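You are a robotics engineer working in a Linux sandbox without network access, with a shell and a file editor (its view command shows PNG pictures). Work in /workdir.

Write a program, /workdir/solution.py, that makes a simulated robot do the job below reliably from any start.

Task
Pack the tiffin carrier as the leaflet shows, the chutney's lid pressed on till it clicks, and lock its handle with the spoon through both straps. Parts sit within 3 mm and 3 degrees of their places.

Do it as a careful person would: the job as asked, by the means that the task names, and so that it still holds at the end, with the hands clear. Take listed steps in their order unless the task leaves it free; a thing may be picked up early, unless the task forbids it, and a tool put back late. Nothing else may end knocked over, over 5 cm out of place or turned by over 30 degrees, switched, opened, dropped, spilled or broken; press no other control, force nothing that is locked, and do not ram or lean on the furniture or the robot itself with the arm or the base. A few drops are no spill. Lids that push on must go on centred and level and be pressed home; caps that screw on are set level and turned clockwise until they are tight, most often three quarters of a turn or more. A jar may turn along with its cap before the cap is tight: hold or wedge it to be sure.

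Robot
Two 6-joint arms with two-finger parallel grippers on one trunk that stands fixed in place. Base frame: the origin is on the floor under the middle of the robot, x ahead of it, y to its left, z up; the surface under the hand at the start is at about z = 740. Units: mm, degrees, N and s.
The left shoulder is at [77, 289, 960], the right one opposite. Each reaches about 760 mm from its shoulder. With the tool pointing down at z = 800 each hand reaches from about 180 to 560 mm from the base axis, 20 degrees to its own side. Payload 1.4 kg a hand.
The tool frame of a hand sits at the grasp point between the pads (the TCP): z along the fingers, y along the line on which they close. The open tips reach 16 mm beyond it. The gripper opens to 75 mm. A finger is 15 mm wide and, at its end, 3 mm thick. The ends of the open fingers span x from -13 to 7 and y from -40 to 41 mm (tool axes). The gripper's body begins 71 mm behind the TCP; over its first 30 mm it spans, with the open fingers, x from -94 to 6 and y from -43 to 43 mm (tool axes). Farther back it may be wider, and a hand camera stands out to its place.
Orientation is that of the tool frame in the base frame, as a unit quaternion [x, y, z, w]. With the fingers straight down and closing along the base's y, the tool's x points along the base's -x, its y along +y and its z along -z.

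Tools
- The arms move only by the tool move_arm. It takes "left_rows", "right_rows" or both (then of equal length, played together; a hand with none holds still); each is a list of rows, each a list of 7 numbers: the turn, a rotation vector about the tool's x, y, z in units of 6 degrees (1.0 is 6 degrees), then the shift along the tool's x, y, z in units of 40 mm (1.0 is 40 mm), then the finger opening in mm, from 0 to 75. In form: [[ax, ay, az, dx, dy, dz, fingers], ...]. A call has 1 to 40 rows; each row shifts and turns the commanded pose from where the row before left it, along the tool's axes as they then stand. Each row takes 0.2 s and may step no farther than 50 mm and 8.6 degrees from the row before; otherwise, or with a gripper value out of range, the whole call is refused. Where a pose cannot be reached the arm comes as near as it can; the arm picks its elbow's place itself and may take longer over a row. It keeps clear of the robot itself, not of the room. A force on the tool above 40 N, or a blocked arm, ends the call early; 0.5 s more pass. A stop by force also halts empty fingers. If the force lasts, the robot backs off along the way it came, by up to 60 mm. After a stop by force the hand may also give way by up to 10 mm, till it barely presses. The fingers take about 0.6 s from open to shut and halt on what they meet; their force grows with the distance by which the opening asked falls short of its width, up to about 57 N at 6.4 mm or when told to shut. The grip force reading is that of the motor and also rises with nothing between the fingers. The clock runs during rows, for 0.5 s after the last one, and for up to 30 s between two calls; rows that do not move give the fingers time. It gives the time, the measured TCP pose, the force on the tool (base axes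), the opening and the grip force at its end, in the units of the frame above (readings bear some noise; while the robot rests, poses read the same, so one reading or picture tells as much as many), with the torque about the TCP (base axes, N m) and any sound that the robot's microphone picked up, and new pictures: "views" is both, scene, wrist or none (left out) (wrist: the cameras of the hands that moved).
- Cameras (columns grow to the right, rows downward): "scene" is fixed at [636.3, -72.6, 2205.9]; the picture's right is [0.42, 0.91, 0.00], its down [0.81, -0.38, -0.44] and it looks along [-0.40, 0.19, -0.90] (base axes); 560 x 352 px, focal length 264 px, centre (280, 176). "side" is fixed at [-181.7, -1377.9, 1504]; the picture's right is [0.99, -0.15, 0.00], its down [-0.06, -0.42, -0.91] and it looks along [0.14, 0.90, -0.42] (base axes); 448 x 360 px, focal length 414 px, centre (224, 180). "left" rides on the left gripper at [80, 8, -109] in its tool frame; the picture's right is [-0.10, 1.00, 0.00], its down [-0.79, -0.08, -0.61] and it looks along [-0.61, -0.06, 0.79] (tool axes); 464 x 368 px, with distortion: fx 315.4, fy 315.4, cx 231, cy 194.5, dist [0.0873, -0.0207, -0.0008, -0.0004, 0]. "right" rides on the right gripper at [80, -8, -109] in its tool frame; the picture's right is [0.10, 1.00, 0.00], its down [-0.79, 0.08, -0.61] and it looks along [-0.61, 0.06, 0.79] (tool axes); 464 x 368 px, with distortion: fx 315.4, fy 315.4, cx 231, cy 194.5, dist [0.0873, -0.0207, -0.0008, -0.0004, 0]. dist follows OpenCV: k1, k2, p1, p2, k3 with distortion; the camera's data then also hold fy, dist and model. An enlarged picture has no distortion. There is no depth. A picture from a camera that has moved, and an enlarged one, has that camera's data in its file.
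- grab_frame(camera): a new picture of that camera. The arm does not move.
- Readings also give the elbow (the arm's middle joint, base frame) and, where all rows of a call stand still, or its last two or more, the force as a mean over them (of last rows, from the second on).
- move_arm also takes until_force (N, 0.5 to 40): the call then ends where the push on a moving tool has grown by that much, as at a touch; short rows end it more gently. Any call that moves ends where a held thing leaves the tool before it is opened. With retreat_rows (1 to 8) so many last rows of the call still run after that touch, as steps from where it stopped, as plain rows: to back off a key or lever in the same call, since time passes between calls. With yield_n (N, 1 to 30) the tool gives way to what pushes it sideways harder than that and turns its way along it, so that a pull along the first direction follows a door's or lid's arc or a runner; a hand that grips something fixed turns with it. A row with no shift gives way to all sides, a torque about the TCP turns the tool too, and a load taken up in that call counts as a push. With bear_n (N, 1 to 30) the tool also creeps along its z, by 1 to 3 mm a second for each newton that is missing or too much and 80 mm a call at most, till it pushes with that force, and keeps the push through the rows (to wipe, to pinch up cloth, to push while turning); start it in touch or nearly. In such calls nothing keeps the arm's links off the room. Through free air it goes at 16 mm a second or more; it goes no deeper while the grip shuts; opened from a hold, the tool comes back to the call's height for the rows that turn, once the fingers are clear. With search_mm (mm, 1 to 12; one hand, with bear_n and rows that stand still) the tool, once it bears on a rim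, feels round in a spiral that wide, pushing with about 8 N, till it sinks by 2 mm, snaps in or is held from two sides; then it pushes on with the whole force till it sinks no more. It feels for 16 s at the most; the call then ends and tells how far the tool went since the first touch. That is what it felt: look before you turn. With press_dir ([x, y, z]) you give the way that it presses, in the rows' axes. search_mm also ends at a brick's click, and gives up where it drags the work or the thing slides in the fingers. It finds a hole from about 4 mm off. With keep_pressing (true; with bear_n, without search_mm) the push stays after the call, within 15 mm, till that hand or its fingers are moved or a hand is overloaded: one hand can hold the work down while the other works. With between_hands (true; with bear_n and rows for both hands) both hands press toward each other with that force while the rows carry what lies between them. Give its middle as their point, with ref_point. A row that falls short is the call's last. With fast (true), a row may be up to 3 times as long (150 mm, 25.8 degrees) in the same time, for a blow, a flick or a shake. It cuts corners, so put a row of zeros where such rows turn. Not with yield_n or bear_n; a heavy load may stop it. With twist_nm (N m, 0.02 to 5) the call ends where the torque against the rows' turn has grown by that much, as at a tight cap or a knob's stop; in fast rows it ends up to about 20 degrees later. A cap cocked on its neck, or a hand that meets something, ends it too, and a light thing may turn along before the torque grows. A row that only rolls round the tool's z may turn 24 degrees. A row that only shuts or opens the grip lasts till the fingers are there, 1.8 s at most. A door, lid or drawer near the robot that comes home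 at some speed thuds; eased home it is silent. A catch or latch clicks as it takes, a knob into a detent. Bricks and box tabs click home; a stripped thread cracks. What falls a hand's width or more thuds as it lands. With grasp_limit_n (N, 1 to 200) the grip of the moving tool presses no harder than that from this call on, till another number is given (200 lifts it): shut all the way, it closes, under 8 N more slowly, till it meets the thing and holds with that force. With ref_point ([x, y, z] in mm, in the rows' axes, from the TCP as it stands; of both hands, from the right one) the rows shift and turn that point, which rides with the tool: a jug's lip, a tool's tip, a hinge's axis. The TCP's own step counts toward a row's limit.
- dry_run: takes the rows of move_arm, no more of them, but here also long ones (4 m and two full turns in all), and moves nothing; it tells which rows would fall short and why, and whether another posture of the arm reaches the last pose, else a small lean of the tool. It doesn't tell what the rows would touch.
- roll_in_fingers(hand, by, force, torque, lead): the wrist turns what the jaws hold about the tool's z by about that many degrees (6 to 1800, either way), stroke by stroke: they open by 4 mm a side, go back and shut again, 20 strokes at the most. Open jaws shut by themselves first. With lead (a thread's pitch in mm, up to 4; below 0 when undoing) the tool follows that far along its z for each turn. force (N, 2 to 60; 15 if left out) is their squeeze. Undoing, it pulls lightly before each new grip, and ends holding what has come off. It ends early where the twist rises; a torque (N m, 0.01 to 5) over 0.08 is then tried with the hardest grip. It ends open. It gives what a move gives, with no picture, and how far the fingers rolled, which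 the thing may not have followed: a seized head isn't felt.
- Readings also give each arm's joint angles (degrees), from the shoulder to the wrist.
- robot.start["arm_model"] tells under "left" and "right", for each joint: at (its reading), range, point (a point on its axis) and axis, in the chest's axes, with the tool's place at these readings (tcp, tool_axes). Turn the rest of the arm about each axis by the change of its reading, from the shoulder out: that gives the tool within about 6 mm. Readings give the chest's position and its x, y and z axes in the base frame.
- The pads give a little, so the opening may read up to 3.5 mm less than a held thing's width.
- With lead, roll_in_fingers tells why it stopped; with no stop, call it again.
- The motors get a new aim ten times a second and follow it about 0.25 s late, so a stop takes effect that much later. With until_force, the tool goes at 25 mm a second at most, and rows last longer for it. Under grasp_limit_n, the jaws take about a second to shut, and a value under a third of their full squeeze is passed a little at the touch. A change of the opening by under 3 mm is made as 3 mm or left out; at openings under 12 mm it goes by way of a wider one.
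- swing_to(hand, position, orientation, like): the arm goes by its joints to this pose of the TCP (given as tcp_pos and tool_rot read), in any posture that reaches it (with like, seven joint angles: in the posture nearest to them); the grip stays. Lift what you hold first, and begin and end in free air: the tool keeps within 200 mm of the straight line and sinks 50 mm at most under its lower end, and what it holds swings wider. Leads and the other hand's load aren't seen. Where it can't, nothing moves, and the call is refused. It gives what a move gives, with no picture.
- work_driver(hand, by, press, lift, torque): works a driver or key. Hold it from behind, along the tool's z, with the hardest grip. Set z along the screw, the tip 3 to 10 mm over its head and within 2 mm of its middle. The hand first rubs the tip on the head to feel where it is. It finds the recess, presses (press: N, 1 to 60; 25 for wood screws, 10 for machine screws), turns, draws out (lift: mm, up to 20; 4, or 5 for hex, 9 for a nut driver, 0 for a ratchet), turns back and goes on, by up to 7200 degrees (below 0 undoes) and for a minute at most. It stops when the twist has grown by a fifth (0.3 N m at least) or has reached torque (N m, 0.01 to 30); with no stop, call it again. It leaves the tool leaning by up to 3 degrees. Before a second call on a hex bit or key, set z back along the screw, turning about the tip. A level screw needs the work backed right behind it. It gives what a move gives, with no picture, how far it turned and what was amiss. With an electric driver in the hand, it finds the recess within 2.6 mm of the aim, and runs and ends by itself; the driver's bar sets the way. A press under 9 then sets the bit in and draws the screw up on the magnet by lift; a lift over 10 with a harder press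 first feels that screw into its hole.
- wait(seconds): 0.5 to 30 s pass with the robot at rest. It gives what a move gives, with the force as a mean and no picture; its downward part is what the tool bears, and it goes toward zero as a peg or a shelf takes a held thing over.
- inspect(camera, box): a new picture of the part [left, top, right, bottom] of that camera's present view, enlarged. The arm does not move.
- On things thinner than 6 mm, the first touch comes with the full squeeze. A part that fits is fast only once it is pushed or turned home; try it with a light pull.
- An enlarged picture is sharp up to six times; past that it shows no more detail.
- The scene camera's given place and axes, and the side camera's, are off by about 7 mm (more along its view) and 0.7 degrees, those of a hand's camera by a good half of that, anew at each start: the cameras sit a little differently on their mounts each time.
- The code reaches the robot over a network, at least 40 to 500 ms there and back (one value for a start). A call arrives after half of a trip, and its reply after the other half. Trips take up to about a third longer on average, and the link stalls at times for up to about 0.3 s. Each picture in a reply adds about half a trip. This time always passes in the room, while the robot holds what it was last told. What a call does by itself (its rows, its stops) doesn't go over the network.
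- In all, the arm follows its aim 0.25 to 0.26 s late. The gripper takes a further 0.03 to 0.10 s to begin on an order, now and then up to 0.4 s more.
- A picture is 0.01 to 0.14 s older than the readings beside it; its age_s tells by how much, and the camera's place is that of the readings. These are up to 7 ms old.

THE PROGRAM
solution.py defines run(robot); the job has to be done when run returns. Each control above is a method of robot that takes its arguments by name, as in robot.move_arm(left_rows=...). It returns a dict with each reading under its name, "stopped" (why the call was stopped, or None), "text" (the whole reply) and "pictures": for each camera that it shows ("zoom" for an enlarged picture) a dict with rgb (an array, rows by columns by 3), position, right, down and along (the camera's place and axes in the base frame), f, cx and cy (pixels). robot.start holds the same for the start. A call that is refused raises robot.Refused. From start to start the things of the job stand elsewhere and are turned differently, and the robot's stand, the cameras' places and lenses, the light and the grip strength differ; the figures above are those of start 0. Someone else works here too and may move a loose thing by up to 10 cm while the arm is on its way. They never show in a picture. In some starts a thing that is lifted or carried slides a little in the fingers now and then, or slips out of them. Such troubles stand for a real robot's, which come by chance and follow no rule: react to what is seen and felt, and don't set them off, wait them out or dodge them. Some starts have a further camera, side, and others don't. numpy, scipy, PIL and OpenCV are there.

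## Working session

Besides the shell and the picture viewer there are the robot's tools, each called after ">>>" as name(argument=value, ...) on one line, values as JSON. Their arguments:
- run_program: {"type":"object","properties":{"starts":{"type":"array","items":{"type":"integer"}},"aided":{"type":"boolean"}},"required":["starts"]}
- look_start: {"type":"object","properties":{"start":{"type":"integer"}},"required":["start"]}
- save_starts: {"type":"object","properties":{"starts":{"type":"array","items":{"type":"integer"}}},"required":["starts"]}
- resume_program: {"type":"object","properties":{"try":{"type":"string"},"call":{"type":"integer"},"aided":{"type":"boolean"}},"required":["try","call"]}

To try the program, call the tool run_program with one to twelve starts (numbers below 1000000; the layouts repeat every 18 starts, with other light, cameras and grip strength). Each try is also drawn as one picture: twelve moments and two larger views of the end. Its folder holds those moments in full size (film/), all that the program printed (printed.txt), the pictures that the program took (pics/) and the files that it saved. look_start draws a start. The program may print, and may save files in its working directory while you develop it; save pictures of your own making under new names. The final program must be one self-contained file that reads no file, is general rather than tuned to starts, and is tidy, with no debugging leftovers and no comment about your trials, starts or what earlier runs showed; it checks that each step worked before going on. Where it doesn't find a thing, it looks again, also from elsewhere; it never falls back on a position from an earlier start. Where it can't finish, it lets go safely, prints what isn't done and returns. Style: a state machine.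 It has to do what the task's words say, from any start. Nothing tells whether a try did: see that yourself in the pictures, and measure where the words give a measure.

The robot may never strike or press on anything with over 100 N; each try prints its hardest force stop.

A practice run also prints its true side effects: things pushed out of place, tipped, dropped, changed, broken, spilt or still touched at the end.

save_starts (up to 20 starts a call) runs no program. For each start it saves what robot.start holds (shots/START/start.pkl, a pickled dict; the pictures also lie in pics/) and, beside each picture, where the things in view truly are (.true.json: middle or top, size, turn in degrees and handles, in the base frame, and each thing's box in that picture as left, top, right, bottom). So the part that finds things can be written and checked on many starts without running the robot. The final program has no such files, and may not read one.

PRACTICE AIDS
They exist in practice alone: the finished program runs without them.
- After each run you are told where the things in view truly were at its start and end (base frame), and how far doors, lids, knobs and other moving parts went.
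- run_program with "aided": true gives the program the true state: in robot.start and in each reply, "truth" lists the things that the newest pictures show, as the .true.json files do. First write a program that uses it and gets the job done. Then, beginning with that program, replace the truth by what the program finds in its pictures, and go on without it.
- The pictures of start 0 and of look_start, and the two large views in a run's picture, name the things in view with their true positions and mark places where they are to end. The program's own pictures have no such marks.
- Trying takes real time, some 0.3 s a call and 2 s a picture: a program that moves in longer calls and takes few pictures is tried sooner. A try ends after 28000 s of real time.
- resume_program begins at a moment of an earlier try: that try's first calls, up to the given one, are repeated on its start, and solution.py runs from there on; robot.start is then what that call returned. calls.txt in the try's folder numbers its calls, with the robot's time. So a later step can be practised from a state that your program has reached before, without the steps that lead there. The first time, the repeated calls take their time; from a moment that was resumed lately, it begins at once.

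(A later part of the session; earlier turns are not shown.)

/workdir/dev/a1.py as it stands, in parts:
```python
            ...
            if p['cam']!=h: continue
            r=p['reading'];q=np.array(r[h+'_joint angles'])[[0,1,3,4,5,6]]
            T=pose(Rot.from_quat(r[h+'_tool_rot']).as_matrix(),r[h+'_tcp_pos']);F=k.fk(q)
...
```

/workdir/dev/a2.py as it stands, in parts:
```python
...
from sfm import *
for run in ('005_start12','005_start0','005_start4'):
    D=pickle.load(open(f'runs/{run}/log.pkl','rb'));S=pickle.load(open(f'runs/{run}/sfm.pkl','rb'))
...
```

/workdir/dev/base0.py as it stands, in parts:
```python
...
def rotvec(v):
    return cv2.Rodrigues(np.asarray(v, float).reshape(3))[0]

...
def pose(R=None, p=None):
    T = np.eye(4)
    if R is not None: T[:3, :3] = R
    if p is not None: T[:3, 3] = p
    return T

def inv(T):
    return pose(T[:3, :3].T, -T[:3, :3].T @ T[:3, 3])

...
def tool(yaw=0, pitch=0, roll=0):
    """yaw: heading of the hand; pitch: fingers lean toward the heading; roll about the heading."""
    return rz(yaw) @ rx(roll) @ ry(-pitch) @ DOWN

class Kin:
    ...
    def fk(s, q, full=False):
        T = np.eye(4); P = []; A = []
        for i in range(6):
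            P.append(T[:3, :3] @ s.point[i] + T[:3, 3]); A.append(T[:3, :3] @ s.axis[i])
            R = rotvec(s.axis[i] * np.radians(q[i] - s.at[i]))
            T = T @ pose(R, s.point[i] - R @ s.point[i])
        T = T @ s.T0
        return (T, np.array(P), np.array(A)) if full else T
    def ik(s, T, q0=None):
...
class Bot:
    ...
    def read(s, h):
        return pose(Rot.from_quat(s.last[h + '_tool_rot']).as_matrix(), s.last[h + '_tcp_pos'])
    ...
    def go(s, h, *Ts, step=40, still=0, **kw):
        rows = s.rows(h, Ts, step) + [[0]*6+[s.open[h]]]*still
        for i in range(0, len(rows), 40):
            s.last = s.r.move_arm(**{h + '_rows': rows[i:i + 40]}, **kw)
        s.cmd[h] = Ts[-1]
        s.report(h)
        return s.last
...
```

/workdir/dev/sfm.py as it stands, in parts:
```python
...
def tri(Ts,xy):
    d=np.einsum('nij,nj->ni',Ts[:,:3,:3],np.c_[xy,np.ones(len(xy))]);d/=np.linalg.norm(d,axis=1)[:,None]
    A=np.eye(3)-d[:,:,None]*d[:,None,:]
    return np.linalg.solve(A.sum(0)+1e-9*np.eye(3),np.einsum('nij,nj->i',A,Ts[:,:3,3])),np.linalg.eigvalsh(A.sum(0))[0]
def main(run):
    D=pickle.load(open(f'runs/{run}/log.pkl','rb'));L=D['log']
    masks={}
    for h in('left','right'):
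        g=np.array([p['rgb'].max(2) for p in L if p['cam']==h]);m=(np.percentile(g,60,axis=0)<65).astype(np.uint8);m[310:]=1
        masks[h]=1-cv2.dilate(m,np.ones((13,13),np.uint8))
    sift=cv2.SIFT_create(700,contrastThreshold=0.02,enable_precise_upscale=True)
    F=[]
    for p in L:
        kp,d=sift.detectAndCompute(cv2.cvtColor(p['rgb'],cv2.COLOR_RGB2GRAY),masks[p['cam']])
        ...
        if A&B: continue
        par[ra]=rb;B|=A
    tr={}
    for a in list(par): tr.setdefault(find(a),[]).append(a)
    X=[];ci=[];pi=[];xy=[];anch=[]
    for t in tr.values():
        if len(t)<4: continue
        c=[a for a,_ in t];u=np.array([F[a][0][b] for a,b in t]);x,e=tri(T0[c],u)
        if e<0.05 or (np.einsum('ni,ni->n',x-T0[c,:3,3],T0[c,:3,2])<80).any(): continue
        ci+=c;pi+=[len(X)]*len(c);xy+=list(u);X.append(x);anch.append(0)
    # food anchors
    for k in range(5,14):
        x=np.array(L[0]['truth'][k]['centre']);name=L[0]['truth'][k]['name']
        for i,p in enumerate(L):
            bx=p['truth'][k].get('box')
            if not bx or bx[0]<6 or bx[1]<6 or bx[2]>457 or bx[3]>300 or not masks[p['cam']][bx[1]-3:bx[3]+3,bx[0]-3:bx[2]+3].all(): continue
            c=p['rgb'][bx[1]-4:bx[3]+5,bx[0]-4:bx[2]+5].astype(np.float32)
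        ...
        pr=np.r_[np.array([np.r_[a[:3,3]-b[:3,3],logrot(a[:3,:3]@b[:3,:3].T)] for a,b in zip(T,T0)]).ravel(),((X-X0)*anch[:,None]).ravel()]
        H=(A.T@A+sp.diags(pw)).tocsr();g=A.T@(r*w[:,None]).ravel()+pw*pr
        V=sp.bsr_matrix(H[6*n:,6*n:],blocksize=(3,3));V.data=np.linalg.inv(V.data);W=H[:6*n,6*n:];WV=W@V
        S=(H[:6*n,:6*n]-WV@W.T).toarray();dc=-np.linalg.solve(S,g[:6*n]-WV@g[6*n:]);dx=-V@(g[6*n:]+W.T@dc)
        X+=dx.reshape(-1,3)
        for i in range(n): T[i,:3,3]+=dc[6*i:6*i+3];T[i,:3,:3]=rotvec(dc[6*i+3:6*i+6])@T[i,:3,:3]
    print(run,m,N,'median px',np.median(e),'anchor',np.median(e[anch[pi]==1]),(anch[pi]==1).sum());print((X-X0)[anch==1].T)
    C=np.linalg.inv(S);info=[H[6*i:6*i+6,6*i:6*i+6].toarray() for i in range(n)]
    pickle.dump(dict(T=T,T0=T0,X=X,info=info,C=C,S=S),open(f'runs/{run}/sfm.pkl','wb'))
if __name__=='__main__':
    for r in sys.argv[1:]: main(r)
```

```bash
cd /workdir && cat > dev/a3.py <<'E'
import sys; sys.path.insert(0,'dev')
from sfm import *
from scipy.optimize import least_squares
def fkb(k,Q,extra=None):
    n=len(Q);T=np.tile(np.eye(4),(n,1,1));P=[];A=[]
    for i in range(6):
        if extra is not None: T=T@pose(rotvec(np.radians(extra[i,3:])),k.point[i]-rotvec(np.radians(extra[i,3:]))@k.point[i]+extra[i,:3])
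        P.append(T[:,:3,:3]@k.point[i]+T[:,:3,3]);A.append(T[:,:3,:3]@k.axis[i])
        M=np.tile(np.eye(4),(n,1,1));M[:,:3,:3]=Rot.from_rotvec(k.axis[i]*np.radians(Q[:,i:i+1]-k.at[i])).as_matrix();M[:,:3,3]=k.point[i]-M[:,:3,:3]@k.point[i]
        T=T@M
    return T@k.T0,np.stack(P,1),np.stack(A,1)
def grav(k,Q):
    T,P,A=fkb(k,Q)
    hand=T[:,:3,:3]@np.array([-35,0,-100.])+T[:,:3,3]
    ms=[(1,1.47,(P[:,1]+P[:,2])/2),(2,.98,(P[:,2]+P[:,3])/2),(3,.47,P[:,4]),(4,.4,P[:,5]),(5,.65,hand)]
    tau=np.zeros((len(Q),6))
    for l,m,c in ms:
        for j in range(l+1): tau[:,j]+=np.einsum('ni,ni->n',A[:,j],np.cross(c-P[:,j],[0,0,-9.81*m/1000]))
    return tau
def load(run):
    D=pickle.load(open(f'runs/{run}/log.pkl','rb'));S=pickle.load(open(f'runs/{run}/sfm.pkl','rb'));d={}
    for h in('left','right'):
        k=Kin(D['model'][h],np.array([0,0,960.]),np.eye(3));idx=[i for i,p in enumerate(D['log']) if p['cam']==h]
        Q=np.array([np.array(D['log'][i]['reading'][h+'_joint angles'])[[0,1,3,4,5,6]] for i in idx])
        X=[inv(k.fk(q))@S['T0'][i] for q,i in zip(Q,idx)];X=pose(Rot.from_matrix(np.array(X)[:,:3,:3]).mean().as_matrix(),np.mean(X,0)[:3,3])
        Q=np.array([k.ik(S['T0'][i]@inv(X),q) for q,i in zip(Q,idx)])
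        sg=np.sign(np.diff(Q,axis=0,prepend=Q[:1]*0))
        for a,i in enumerate(idx):
            t=D['log'][i]['tag']
            if t!='r': sg[a]=-int(t[1:])*np.array([1,-1,1,1,1,1])
        W=[np.linalg.cholesky(np.linalg.inv(np.linalg.inv(S['info'][i])+np.diag([.2**2]*3+[np.radians(.04)**2]*3))).T for i in idx]
        d[h]=dict(k=k,Q=Q,X=X,T=S['T'][idx],W=np.array(W),tau=grav(k,Q),sg=sg,good=np.array([np.sqrt(np.trace(np.linalg.inv(S['info'][i])[:3,:3]))<.9 for i in idx]))
    return d
def P6(v): return pose(rotvec(np.radians(v[3:])),v[:3])
SZ=dict(off=6,cam=6,comp=6,gain=6,back=6,base=6,geo=36,sgn=6,sin=12)
SD=dict(off=[5]*6,cam=[5]*3+[1]*3,comp=[1]*6,gain=[.05]*6,back=[.3]*6,base=[5]*3+[2]*3,geo=([2]*3+[1]*3)*6,sgn=[.3]*6,sin=[1]*12)
def fit(d,use):
    def unp(x):
        o={};i=7
        for h in d:
            o[h]={u:np.zeros(SZ[u]) for u in SZ}
            for u in use: o[h][u]=x[i:i+SZ[u]];i+=SZ[u]
        return o
    sd=np.r_[[30]*3,[5]*3,.05,np.concatenate([SD[u] for h in d for u in use])]
    def res(x,raw=False):
        o=unp(x);out=[]
        for h,a in d.items():
            p=o[h];Q=a['Q'];Q=Q+p['off']+p['comp']*a['tau']+p['gain']*(Q-Q.mean(0))+p['back']*a['sg']+p['sgn']*np.tanh(a['tau']/.02)+p['sin'][:6]*np.sin(np.radians(Q))+p['sin'][6:]*np.cos(np.radians(Q))
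            B=pose(None,a['k'].point[0]);M=B@P6(p['base'])@inv(B)@fkb(a['k'],Q,p['geo'].reshape(6,6) if 'geo' in use else None)[0]@a['X']@P6(p['cam'])
            G=pose(None,[400,0,900]);M=P6(x[:6])@inv(G)@M;M[:,:3,3]*=1+x[6];M=G@M
            e=np.c_[a['T'][:,:3,3]-M[:,:3,3],Rot.from_matrix(a['T'][:,:3,:3]@np.swapaxes(M[:,:3,:3],1,2)).as_rotvec()]
            out.append(e[a['good']]*[1,1,1,57.3,57.3,57.3] if raw else np.einsum('nij,nj->ni',a['W'],e).ravel())
        return out if raw else np.r_[np.concatenate(out),x/sd]
    s=least_squares(res,np.zeros(len(sd)),x_scale=sd,loss='soft_l1',f_scale=2,max_nfev=15)
    print(use,'cost %.0f'%s.cost,[(np.median(np.abs(e),0)*1.48) for e in res(s.x,True)])
    return s.x,unp(s.x)
if __name__=='__main__':
  for run in ('005_start12','005_start0','005_start4'):
    d=load(run);print('=====',run,[a['good'].sum() for a in d.values()])
    for use in (['off','cam'],['off','cam','comp'],['off','cam','comp','base'],['off','cam','comp','gain'],['off','cam','comp','back','sgn'],['off','cam','comp','back','sgn','gain'],['off','cam','comp','back','sgn','geo']):
        x,o=fit(d,use)
        if len(use)==5:
            print('   G',x[:6],'%.4f'%x[6])
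            for h in o: print('  ',h,{u:o[h][u] for u in use})
E
python3 dev/a3.py | sed 's/array//g'
```

```text
===== 005_start12 [np.int64(78), np.int64(75)]
['off', 'cam'] cost 3119 [([0.83, 1.02, 0.75, 0.17, 0.17, 0.21]), ([0.85, 0.83, 0.93, 0.17, 0.15, 0.12])]
['off', 'cam', 'comp'] cost 2432 [([0.81, 1.15, 0.95, 0.07, 0.1 , 0.22]), ([0.76, 0.54, 0.83, 0.08, 0.11, 0.13])]
['off', 'cam', 'comp', 'base'] cost 4148 [([1.08, 1.41, 1.27, 0.1 , 0.12, 0.2 ]), ([0.88, 2.36, 1.62, 0.1 , 0.21, 0.11])]
['off', 'cam', 'comp', 'gain'] cost 2160 [([0.78, 1.14, 0.93, 0.08, 0.11, 0.12]), ([0.66, 0.58, 0.91, 0.07, 0.12, 0.15])]
['off', 'cam', 'comp', 'back', 'sgn'] cost 1401 [([0.65, 0.86, 1.04, 0.08, 0.11, 0.08]), ([0.61, 0.36, 0.91, 0.05, 0.14, 0.04])]
   G [-19.15   1.38  10.68  -0.17   0.64   0.39] -0.0451
   left {'off': ([ 0.6 ,  0.56, -1.52, -1.55,  0.47, -3.1 ]), 'cam': ([ 2.2 , -0.27,  2.42,  0.03, -0.16, -0.21]), 'comp': ([-0.  ,  0.04,  0.22,  0.09,  0.96, -0.2 ]), 'back': ([-0.16, -0.01,  0.  , -0.02, -0.04, -0.  ]), 'sgn': ([-0.  ,  0.  , -0.01,  0.05,  0.07,  0.04])}
   right {'off': ([-0.31,  0.61, -0.87, -0.73,  0.02, -1.73]), 'cam': ([-2.79, -0.77,  7.08, -0.49, -0.09,  0.12]), 'comp': ([0.  , 0.03, 0.11, 0.2 , 0.52, 0.  ]), 'back': ([-0.16, -0.03, -0.01, -0.01, -0.05, -0.05]), 'sgn': ([ 0.  ,  0.  , -0.  , -0.  ,  0.08,  0.03])}
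['off', 'cam', 'comp', 'back', 'sgn', 'gain'] cost 1349 [([0.62, 0.82, 0.97, 0.08, 0.12, 0.07]), ([0.53, 0.33, 0.86, 0.06, 0.12, 0.04])]
['off', 'cam', 'comp', 'back', 'sgn', 'geo'] cost 1311 [([0.77, 0.97, 0.93, 0.06, 0.11, 0.09]), ([0.47, 0.35, 0.84, 0.04, 0.1 , 0.05])]
===== 005_start0 [np.int64(86), np.int64(80)]
['off', 'cam'] cost 3419 [([0.79, 0.8 , 0.71, 0.13, 0.12, 0.18]), ([0.88, 0.99, 1.21, 0.12, 0.16, 0.15])]
['off', 'cam', 'comp'] cost 2588 [([0.76, 0.86, 0.56, 0.11, 0.1 , 0.2 ]), ([0.79, 0.6 , 1.08, 0.07, 0.15, 0.15])]
['off', 'cam', 'comp', 'base'] cost 2279 [([0.48, 0.78, 0.49, 0.07, 0.08, 0.22]), ([0.54, 0.67, 1.01, 0.07, 0.13, 0.15])]
['off', 'cam', 'comp', 'gain'] cost 2341 [([0.51, 0.79, 0.58, 0.1 , 0.08, 0.13]), ([0.72, 0.74, 1.02, 0.09, 0.14, 0.15])]
['off', 'cam', 'comp', 'back', 'sgn'] cost 1776 [([0.62, 0.52, 0.5 , 0.09, 0.08, 0.06]), ([0.83, 0.4 , 1.08, 0.08, 0.13, 0.06])]
   G [-4.16 -4.96 -0.99 -0.02  0.17 -0.26] -0.0003
   left {'off': ([-1.39,  0.07,  0.43, -0.47, -1.31, -0.63]), 'cam': ([-3.29,  2.21,  2.92, -0.2 ,  0.2 ,  0.57]), 'comp': ([ 0.  ,  0.04, -0.06,  0.34,  0.25,  0.35]), 'back': ([-0.16, -0.03, -0.02, -0.02, -0.06, -0.05]), 'sgn': ([-0.  ,  0.  ,  0.  ,  0.11,  0.07,  0.02])}
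   right {'off': ([ 0.61, -0.55,  0.52, -2.8 , -0.86,  1.37]), 'cam': ([ 0.47,  3.64, -0.67,  0.04,  0.19,  0.15]), 'comp': ([ 0.  ,  0.07, -0.04,  0.27,  0.73, -0.25]), 'back': ([-0.14, -0.05, -0.03, -0.03, -0.05, -0.05]), 'sgn': ([ 0.  , -0.  ,  0.  , -0.01,  0.05,  0.02])}
['off', 'cam', 'comp', 'back', 'sgn', 'gain'] cost 1592 [([0.43, 0.43, 0.5 , 0.08, 0.07, 0.05]), ([0.53, 0.45, 1.06, 0.08, 0.13, 0.05])]
['off', 'cam', 'comp', 'back', 'sgn', 'geo'] cost 1283 [([0.36, 0.4 , 0.44, 0.04, 0.06, 0.05]), ([0.49, 0.36, 0.86, 0.05, 0.12, 0.06])]
===== 005_start4 [np.int64(79), np.int64(79)]
['off', 'cam'] cost 3901 [([1.02, 0.98, 1.16, 0.23, 0.17, 0.19]), ([0.89, 0.88, 0.65, 0.12, 0.12, 0.12])]
['off', 'cam', 'comp'] cost 3798 [([1.17, 0.97, 1.14, 0.17, 0.15, 0.19]), ([0.72, 1.03, 0.81, 0.11, 0.11, 0.13])]
['off', 'cam', 'comp', 'base'] cost 4700 [([1.7 , 1.11, 1.27, 0.16, 0.13, 0.19]), ([0.69, 1.18, 1.  , 0.13, 0.15, 0.14])]
['off', 'cam', 'comp', 'gain'] cost 2715 [([0.99, 0.87, 0.99, 0.13, 0.14, 0.14]), ([0.54, 0.67, 0.64, 0.06, 0.06, 0.13])]
['off', 'cam', 'comp', 'back', 'sgn'] cost 1954 [([0.7 , 0.76, 1.02, 0.12, 0.12, 0.07]), ([0.47, 0.27, 0.47, 0.04, 0.06, 0.04])]
   G [ 13.21 -12.97  15.91  -0.14  -3.13  -1.83] -0.0280
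   left {'off': ([-2.55,  0.68,  1.29,  6.17,  0.46, -0.17]), 'cam': ([ 0.69, -2.43,  3.72, -0.13, -0.15, -0.18]), 'comp': ([-0.  ,  0.05, -0.21,  0.7 ,  1.1 ,  0.13]), 'back': ([-0.17, -0.05, -0.02, -0.01, -0.03, -0.04]), 'sgn': ([ 0.  ,  0.  ,  0.  ,  0.04,  0.09, -0.01])}
   right {'off': ([ 2.18,  0.49, -1.02,  0.63, -0.89, -2.6 ]), 'cam': ([ 0.94, -1.94, -5.16,  0.23,  0.05, -0.18]), 'comp': ([-0.  ,  0.04,  0.18,  0.1 ,  0.59,  0.16]), 'back': ([-0.17, -0.04, -0.01, -0.03, -0.05, -0.06]), 'sgn': ([-0.  ,  0.  , -0.  ,  0.  ,  0.06,  0.01])}
['off', 'cam', 'comp', 'back', 'sgn', 'gain'] cost 1803 [([0.9 , 0.77, 0.97, 0.12, 0.1 , 0.07]), ([0.3 , 0.27, 0.43, 0.04, 0.06, 0.03])]
['off', 'cam', 'comp', 'back', 'sgn', 'geo'] cost 1711 [([0.89, 0.67, 0.82, 0.08, 0.1 , 0.07]), ([0.31, 0.23, 0.43, 0.04, 0.06, 0.03])]
```

```bash
cd /workdir
python3 - <<'E'
import cv2,numpy as np,glob
o=[]
for f in ['runs/005_start0/pics/010_left.png','runs/005_start0/pics/021_left.png','runs/005_start4/pics/252_right.png','runs/002_start12/pics/006_zoom.png']:
    g=np.log(cv2.imread(f).astype(np.float32).mean(2)+5)
    d=cv2.GaussianBlur(g,(0,0),1.2)-cv2.GaussianBlur(g,(0,0),6)
    o.append(np.clip(128+d*2500,0,255).astype(np.uint8)[:368])
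cv2.imwrite('dev/m1.png',np.hstack(o))
E
cat > dev/e3.py <<'E'
def run(robot):
    b=Bot(robot); b.report=lambda h:None; rng=np.random.default_rng(1); out=[]
    b.go('right', pose(tool(0,20),[350,-400,1000]))
    h='left';k=b.kin[h]
    T0=pose(tool(-20,25),[420,120,970]); b.go(h,T0); q0=k.ik(T0)
    def rec(tag,q): out.append((tag,np.array(q),b.q(h),b.read(h),b.last[h+'_force'],b.last[h+'_wrist_torque'],b.last['time']))
    sg=np.array([1,1,1,1,1,1.])
    for a in list(np.arange(0,2.5,.1))+list(np.arange(2.5,-1,-.1))+list(np.arange(-1,2,.1)):
        q=q0+sg*a; b.go(h,k.fk(q)); rec('ramp',q)
    for amp in (0,0.8,1.2,1.8):
      for hold in (1,2):
        for i in range(8):
            b.go(h,k.fk(q0+rng.uniform(-3,3,6)))
            n=8
            Ts=[k.fk(q0)]*2
            for j in range(n): Ts+=[k.fk(q0+np.array([.7,1,1,1,.8,.8])*amp*(-1)**j*(1-j/n))]*hold
            b.go(h,*Ts,k.fk(q0)); rec(('dither',amp,hold),q0)
    pickle.dump((b.model,out),open('log.pkl','wb'))
E
cat dev/base0.py dev/e3.py > solution.py
```

```text
(no output)
```

View /workdir/dev/m1.png

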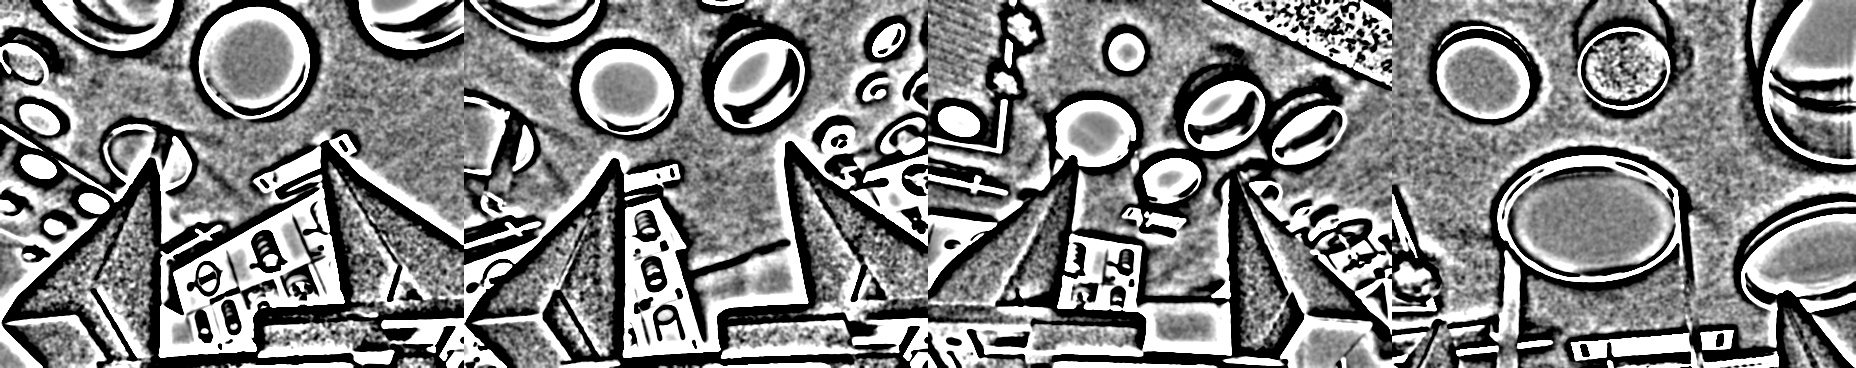

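>>> run_program(starts=[0,1], aided=true)

```text
start 0: the program ran to its end; ended at 368 s after 220 calls; force stops 0; side effects: none; picture: runs/006_start0/film.png
truly, at the start (base frame, mm): carrier frame middle [400.0, 45.0, 824.0], turned -77.0 degrees; tiffin tin middle [242.0, 222.0, 763.0], turned 77.0 degrees; tiffin tin middle [258.0, 403.0, 763.0], turned 105.0 degrees; tiffin tin middle [424.0, 420.0, 763.0], turned 96.0 degrees; shallow tiffin lid middle [396.0, 254.0, 748.0], turned 90.0 degrees; fried paddu dumpling middle [223.0, -103.0, 757.0], turned -90.0 degrees; fried paddu dumpling middle [301.0, -208.0, 757.0], turned -8.0 degrees; fried paddu dumpling middle [393.0, -349.0, 753.0], turned -135.0 degrees; fried paddu dumpling middle [550.0, -273.0, 753.0], turned 15.0 degrees; small idli middle [297.0, -79.0, 754.0], turned 14.0 degrees; small idli middle [204.0, -273.0, 754.0], turned 3.0 degrees; small idli middle [391.0, -93.0, 754.0], turned -115.0 degrees; boondi laddu middle [376.0, -195.0, 759.0], turned 169.0 degrees; boondi laddu middle [503.0, -190.0, 755.0], turned 53.0 degrees; chutney cup middle [225.0, 79.0, 754.0], turned 62.0 degrees; carrier handle middle [558.0, 207.0, 763.0], turned 84.0 degrees
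truly, at the end (base frame, mm): carrier frame middle [400.0, 45.0, 824.0], turned -77.0 degrees; tiffin tin middle [242.0, 222.0, 763.0], turned 77.0 degrees; tiffin tin middle [258.0, 403.0, 763.0], turned 105.0 degrees; tiffin tin middle [424.0, 420.0, 763.0], turned 96.0 degrees; shallow tiffin lid middle [396.0, 254.0, 748.0], turned 90.0 degrees; fried paddu dumpling middle [223.0, -103.0, 757.0], turned -90.0 degrees; fried paddu dumpling middle [301.0, -208.0, 757.0], turned -8.0 degrees; fried paddu dumpling middle [393.0, -349.0, 753.0], turned -135.0 degrees; fried paddu dumpling middle [550.0, -273.0, 753.0], turned 15.0 degrees; small idli middle [297.0, -79.0, 754.0], turned 14.0 degrees; small idli middle [204.0, -273.0, 754.0], turned 3.0 degrees; small idli middle [391.0, -93.0, 754.0], turned -115.0 degrees; boondi laddu middle [376.0, -195.0, 759.0], turned 169.0 degrees; boondi laddu middle [503.0, -190.0, 755.0], turned 53.0 degrees; chutney cup middle [225.0, 79.0, 754.0], turned 62.0 degrees; carrier handle middle [558.0, 207.0, 763.0], turned 84.0 degrees

start 1: the program ran to its end; ended at 359 s after 220 calls; force stops 0; side effects: none; picture: runs/006_start1/film.png
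truly, at the start (base frame, mm): carrier frame middle [403.0, 57.0, 824.0], turned -94.0 degrees; tiffin tin middle [276.0, 221.0, 763.0], turned 93.0 degrees; tiffin tin middle [285.0, 391.0, 763.0], turned 83.0 degrees; tiffin tin middle [464.0, 420.0, 763.0], turned -94.0 degrees; shallow tiffin lid middle [511.0, 246.0, 748.0], turned 90.0 degrees; fried paddu dumpling middle [330.0, -106.0, 757.0], turned -128.0 degrees; fried paddu dumpling middle [401.0, -85.0, 757.0], turned -98.0 degrees; fried paddu dumpling middle [279.0, -180.0, 757.0], turned 64.0 degrees; fried paddu dumpling middle [436.0, -346.0, 753.0], turned 21.0 degrees; small idli middle [624.0, -321.0, 750.0], turned 172.0 degrees; small idli middle [359.0, -193.0, 754.0], turned 93.0 degrees; small idli middle [565.0, 130.0, 750.0], turned -108.0 degrees; boondi laddu middle [429.0, -176.0, 759.0], turned 173.0 degrees; boondi laddu middle [304.0, -257.0, 759.0], turned -161.0 degrees; chutney cup middle [236.0, 73.0, 754.0], turned 94.0 degrees; carrier handle middle [644.0, 377.0, 763.0], turned -108.0 degrees
truly, at the end (base frame, mm): carrier frame middle [403.0, 57.0, 824.0], turned -94.0 degrees; tiffin tin middle [276.0, 221.0, 763.0], turned 93.0 degrees; tiffin tin middle [285.0, 391.0, 763.0], turned 83.0 degrees; tiffin tin middle [464.0, 420.0, 763.0], turned -94.0 degrees; shallow tiffin lid middle [511.0, 246.0, 748.0], turned 90.0 degrees; fried paddu dumpling middle [330.0, -106.0, 757.0], turned -128.0 degrees; fried paddu dumpling middle [401.0, -85.0, 757.0], turned -98.0 degrees; fried paddu dumpling middle [279.0, -180.0, 757.0], turned 64.0 degrees; fried paddu dumpling middle [436.0, -346.0, 753.0], turned 21.0 degrees; small idli middle [624.0, -321.0, 750.0],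 turned 172.0 degrees; small idli middle [359.0, -193.0, 754.0], turned 93.0 degrees; small idli middle [565.0, 130.0, 750.0], turned -108.0 degrees; boondi laddu middle [429.0, -176.0, 759.0], turned 173.0 degrees; boondi laddu middle [304.0, -257.0, 759.0], turned -161.0 degrees; chutney cup middle [236.0, 73.0, 754.0], turned 94.0 degrees; carrier handle middle [644.0, 377.0, 763.0], turned -108.0 degrees
```

```bash
cd /workdir; python3 -c "import matplotlib; print(matplotlib.__version__)"; pip list 2>/dev/null | wc -l; cat > dev/a4.py <<'E'
import sys; sys.path.insert(0,'dev')
from base0 import *
np.set_printoptions(suppress=True,linewidth=160,precision=2)
img=np.full((700,1800,3),255,np.uint8)
for r,run in enumerate(('006_start0','006_start1')):
    m,o=pickle.load(open(f'runs/{run}/log.pkl','rb'));k=Kin(m['left'],np.array([0,0,960.]),np.eye(3))
    R=[x for x in o if x[0]=='ramp'];q0=R[0][1]
    C=np.array([x[1]-q0 for x in R]);Q=np.array([x[2]-q0 for x in R])
    for j in range(6):
        for A,c in((C,(0,0,255)),(Q,(0,0,0))):
            cv2.polylines(img,[np.c_[j*300+np.arange(len(A))*3.2,r*350+240-A[:,j]*85].astype(np.int32)],False,c,1,cv2.LINE_AA)
    for t in sorted({x[0] for x in o if x[0]!='ramp'}):
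        A=np.array([x[2]-x[1] for x in o if x[0]==t]);P=np.array([x[3][:3,3]-k.fk(x[1])[:3,3] for x in o if x[0]==t])
        print(t,A.mean(0),A.std(0),P.mean(0),P.std(0))
cv2.imwrite('dev/m1.png',img)
E
python3 dev/a4.py
```

```text
0
('dither', 0, 1) [-0.03 -0.05  0.32 -0.09 -0.1   0.27] [0.28 0.67 0.39 0.37 0.22 0.2 ] [-1.04  0.26 -1.5 ] [2.17 1.54 2.88]
('dither', 0, 2) [ 0.19 -0.07  0.33  0.2   0.11  0.02] [0.31 0.69 0.35 0.58 0.45 0.19] [-2.55  0.15 -1.57] [1.48 2.89 5.42]
('dither', 0.8, 1) [0.13 0.09 0.28 0.1  0.06 0.11] [0.15 0.21 0.09 0.15 0.09 0.14] [-1.7  -0.04 -2.25] [0.53 1.05 1.51]
('dither', 0.8, 2) [ 0.   -0.02  0.5  -0.08  0.01  0.01] [0.11 0.13 0.33 0.22 0.11 0.13] [-1.71  0.94 -2.59] [0.59 0.81 1.51]
('dither', 1.2, 1) [ 0.03 -0.46  0.93 -0.29  0.05  0.11] [0.04 0.26 0.32 0.19 0.09 0.09] [-2.72  1.27 -1.71] [0.82 0.55 0.98]
('dither', 1.2, 2) [ 0.08 -0.76  1.54 -0.68 -0.09  0.05] [0.1  0.26 0.37 0.22 0.06 0.06] [-3.84  1.19 -2.5 ] [1.07 0.96 0.8 ]
('dither', 1.8, 1) [-0.05 -1.1   2.04 -0.8  -0.17 -0.08] [0.07 0.28 0.37 0.18 0.04 0.11] [-5.15  2.57 -3.07] [1.01 0.56 1.75]
('dither', 1.8, 2) [-0.08 -1.22  2.13 -0.86 -0.09 -0.1 ] [0.15 0.27 0.3  0.25 0.15 0.15] [-4.94  3.05 -2.56] [1.23 0.84 1.81]
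('dither', 0, 1) [ 0.08  0.21  0.01 -0.02 -0.1   0.17] [0.25 0.59 0.39 0.43 0.28 0.21] [-0.32 -0.96 -1.35] [2.15 1.8  2.44]
('dither', 0, 2) [ 0.1   0.15  0.13  0.26 -0.01 -0.04] [0.33 0.66 0.52 0.32 0.33 0.3 ] [-1.94  0.17 -1.97] [2.13 3.72 5.41]
('dither', 0.8, 1) [ 0.03  0.21  0.12 -0.01 -0.01 -0.03] [0.09 0.23 0.33 0.15 0.08 0.13] [-0.57 -0.09 -1.87] [1.19 0.31 1.63]
('dither', 0.8, 2) [-0.    0.01  0.65 -0.44  0.04 -0.11] [0.05 0.1  0.14 0.12 0.11 0.07] [-0.87  0.72 -3.15] [0.33 0.36 0.55]
('dither', 1.2, 1) [-0.07 -0.37  1.18 -0.72 -0.12 -0.15] [0.11 0.11 0.32 0.22 0.1  0.13] [-1.89  1.19 -3.27] [0.53 0.69 0.98]
('dither', 1.2, 2) [-0.   -0.63  1.78 -1.15 -0.11 -0.19] [0.09 0.21 0.32 0.12 0.11 0.11] [-2.92  1.16 -4.42] [1.14 0.76 1.5 ]
('dither', 1.8, 1) [-0.02 -0.84  2.03 -1.29 -0.12 -0.11] [0.06 0.16 0.14 0.17 0.07 0.12] [-3.41  1.37 -4.16] [0.53 0.49 0.65]
('dither', 1.8, 2) [-0.19 -1.12  2.35 -1.39 -0.02 -0.24] [0.12 0.14 0.16 0.17 0.04 0.1 ] [-3.61  3.27 -3.88] [0.3  0.82 0.76]Traceback (most recent call last):
  File "<string>", line 1, in <module>
    import matplotlib; print(matplotlib.__version__)
    ^^^^^^^^^^^^^^^^^
ModuleNotFoundError: No module named 'matplotlib'
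```

View /workdir/dev/m1.png

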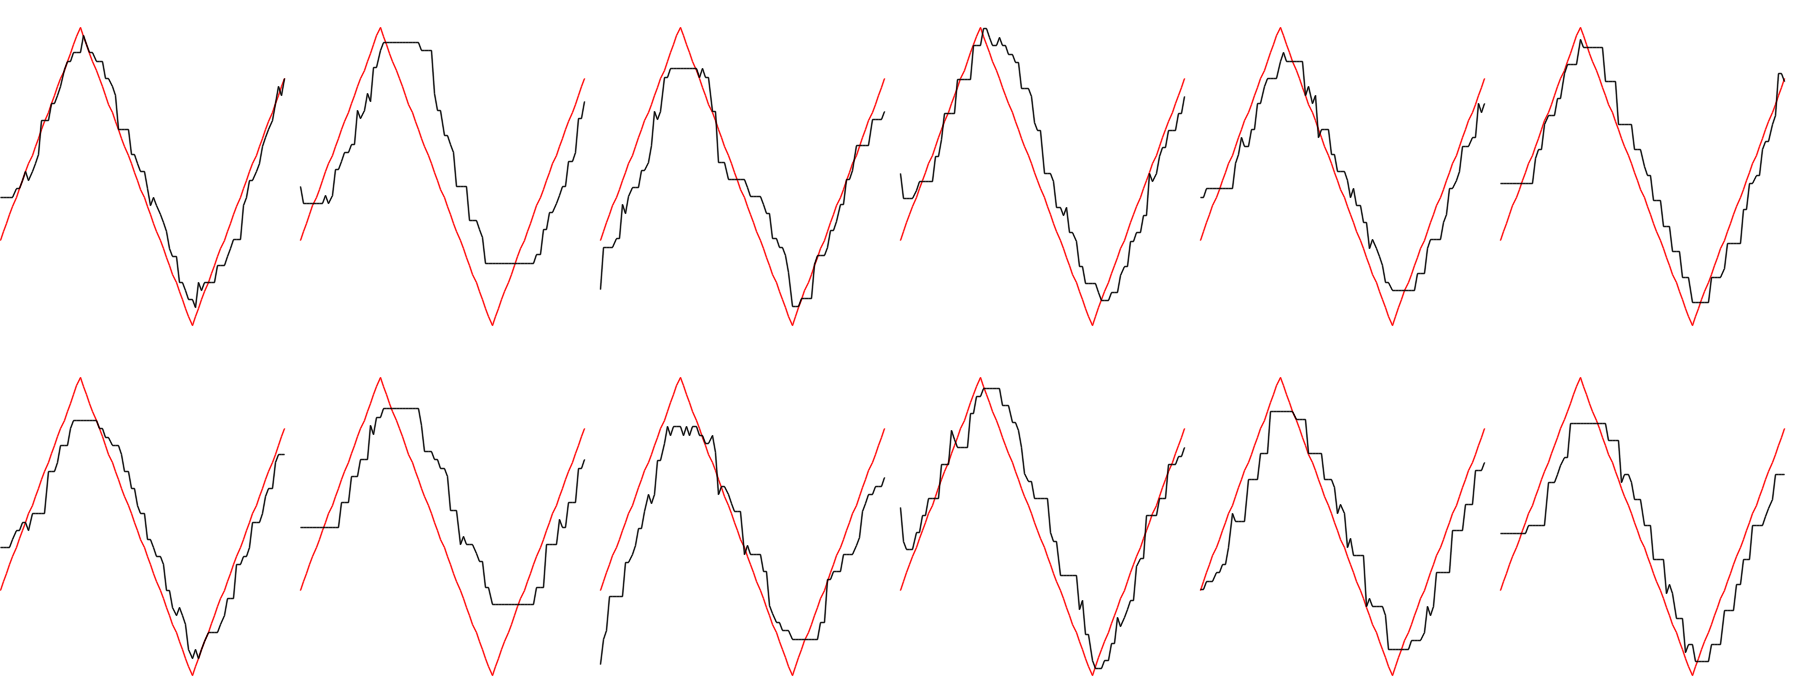

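```bash
cd /workdir && cat > dev/e3.py <<'E'
def run(robot):
    b=Bot(robot); b.report=lambda h:None; rng=np.random.default_rng(1); out=[]
    b.go('right', pose(tool(0,20),[350,-400,1000]))
    h='left';k=b.kin[h]
    T0=pose(tool(-20,25),[400,140,970]); b.go(h,T0); q0=k.ik(T0)
    def rec(tag,q): out.append((tag,np.array(q),b.q(h),b.read(h),b.last[h+'_force'],b.last[h+'_wrist_torque'],b.last['time']))
    def to(q,n=1,**kw):
        b.go(h,*[k.fk(q+0.003*(i%2)) for i in range(n)],**kw); b.last=robot.wait(seconds=1.5); rec('r',q)
    to(q0-2);to(q0)
    for i in range(8): to(q0)
    for i in range(20): to(q0+.003*(i%2))
    to(q0-2);to(q0)
    for i in range(10): to(q0,20)
    to(q0-2);to(q0)
    for i in range(15): to(q0+[0,0,0,0,0,i*.15])
    to(q0-2);to(q0)
    for i in range(20): to(q0+i*.1,until_force=30)
    for i in range(20): to(q0+2-i*.2)
    pickle.dump((b.model,out),open('log.pkl','wb'))
E
cat dev/base0.py dev/e3.py > solution.py; cat > dev/a4.py <<'E'
import sys; sys.path.insert(0,'dev')
from base0 import *
np.set_printoptions(suppress=True,linewidth=160,precision=2)
img=np.full((1000,1800,3),255,np.uint8)
m,o=pickle.load(open(f'runs/{sys.argv[1]}/log.pkl','rb'));k=Kin(m['left'],np.array([0,0,960.]),np.eye(3))
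q0=o[1][1]
C=np.array([x[1]-q0 for x in o]);Q=np.array([x[2]-q0 for x in o]);U=[]
for x in o:
    F,P,A=k.fk(x[2],True);U.append(np.cross(A,F[:3,3]-P)@x[4]/1000+A@x[5])
U=np.array(U)
for j in range(6):
    kp=np.polyfit(Q[:,j]-C[:,j],U[:,j],1);print(j,kp,np.std(U[2:10,j]))
    K=[1.4,1.4,1.4,.17,.17,.17][j]
    for A,c in((C[:,j],(0,0,255)),(Q[:,j],(0,0,0)),(Q[:,j]-U[:,j]/K,(255,100,0))):
        cv2.polylines(img,[np.c_[j%3*600+np.arange(len(A))*5.8,j//3*500+250-A*95].astype(np.int32)],False,c,1,cv2.LINE_AA)
cv2.imwrite('dev/m1.png',img)
E
```

```text
(no output)
```

>>> run_program(starts=[0], aided=true)

```text
start 0: the program ran to its end; ended at 336 s after 204 calls; force stops 0; side effects: none; picture: runs/007_start0/film.png
truly, at the start (base frame, mm): carrier frame middle [400.0, 45.0, 824.0], turned -77.0 degrees; tiffin tin middle [242.0, 222.0, 763.0], turned 77.0 degrees; tiffin tin middle [258.0, 403.0, 763.0], turned 105.0 degrees; tiffin tin middle [424.0, 420.0, 763.0], turned 96.0 degrees; shallow tiffin lid middle [396.0, 254.0, 748.0], turned 90.0 degrees; fried paddu dumpling middle [223.0, -103.0, 757.0], turned -90.0 degrees; fried paddu dumpling middle [301.0, -208.0, 757.0], turned -8.0 degrees; fried paddu dumpling middle [393.0, -349.0, 753.0], turned -135.0 degrees; fried paddu dumpling middle [550.0, -273.0, 753.0], turned 15.0 degrees; small idli middle [297.0, -79.0, 754.0], turned 14.0 degrees; small idli middle [204.0, -273.0, 754.0], turned 3.0 degrees; small idli middle [391.0, -93.0, 754.0], turned -115.0 degrees; boondi laddu middle [376.0, -195.0, 759.0], turned 169.0 degrees; boondi laddu middle [503.0, -190.0, 755.0], turned 53.0 degrees; chutney cup middle [225.0, 79.0, 754.0], turned 62.0 degrees; carrier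 handle middle [558.0, 207.0, 763.0], turned 84.0 degrees
truly, at the end (base frame, mm): carrier frame middle [400.0, 45.0, 824.0], turned -77.0 degrees; tiffin tin middle [242.0, 222.0, 763.0], turned 77.0 degrees; tiffin tin middle [258.0, 403.0, 763.0], turned 105.0 degrees; tiffin tin middle [424.0, 420.0, 763.0], turned 96.0 degrees; shallow tiffin lid middle [396.0, 254.0, 748.0], turned 90.0 degrees; fried paddu dumpling middle [223.0, -103.0, 757.0], turned -90.0 degrees; fried paddu dumpling middle [301.0, -208.0, 757.0], turned -8.0 degrees; fried paddu dumpling middle [393.0, -349.0, 753.0], turned -135.0 degrees; fried paddu dumpling middle [550.0, -273.0, 753.0], turned 15.0 degrees; small idli middle [297.0, -79.0, 754.0], turned 14.0 degrees; small idli middle [204.0, -273.0, 754.0], turned 3.0 degrees; small idli middle [391.0, -93.0, 754.0], turned -115.0 degrees; boondi laddu middle [376.0, -195.0, 759.0], turned 169.0 degrees; boondi laddu middle [503.0, -190.0, 755.0], turned 53.0 degrees; chutney cup middle [225.0, 79.0, 754.0], turned 62.0 degrees; carrier handle middle [558.0, 207.0, 763.0], turned 84.0 degrees
```

```bash
cd /workdir && python3 dev/a4.py 007_start0
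```

```text
0 [0.67 0.  ] 0.2234407026163116
1 [ 0.73 -0.  ] 0.10708680010951797
2 [0.66 0.04] 0.11454241919035524
3 [0.07 0.  ] 0.10010393420713436
4 [-0.12 -0.  ] 0.10840921129240429
5 [ 0.12 -0.01] 0.02882065170584135
```

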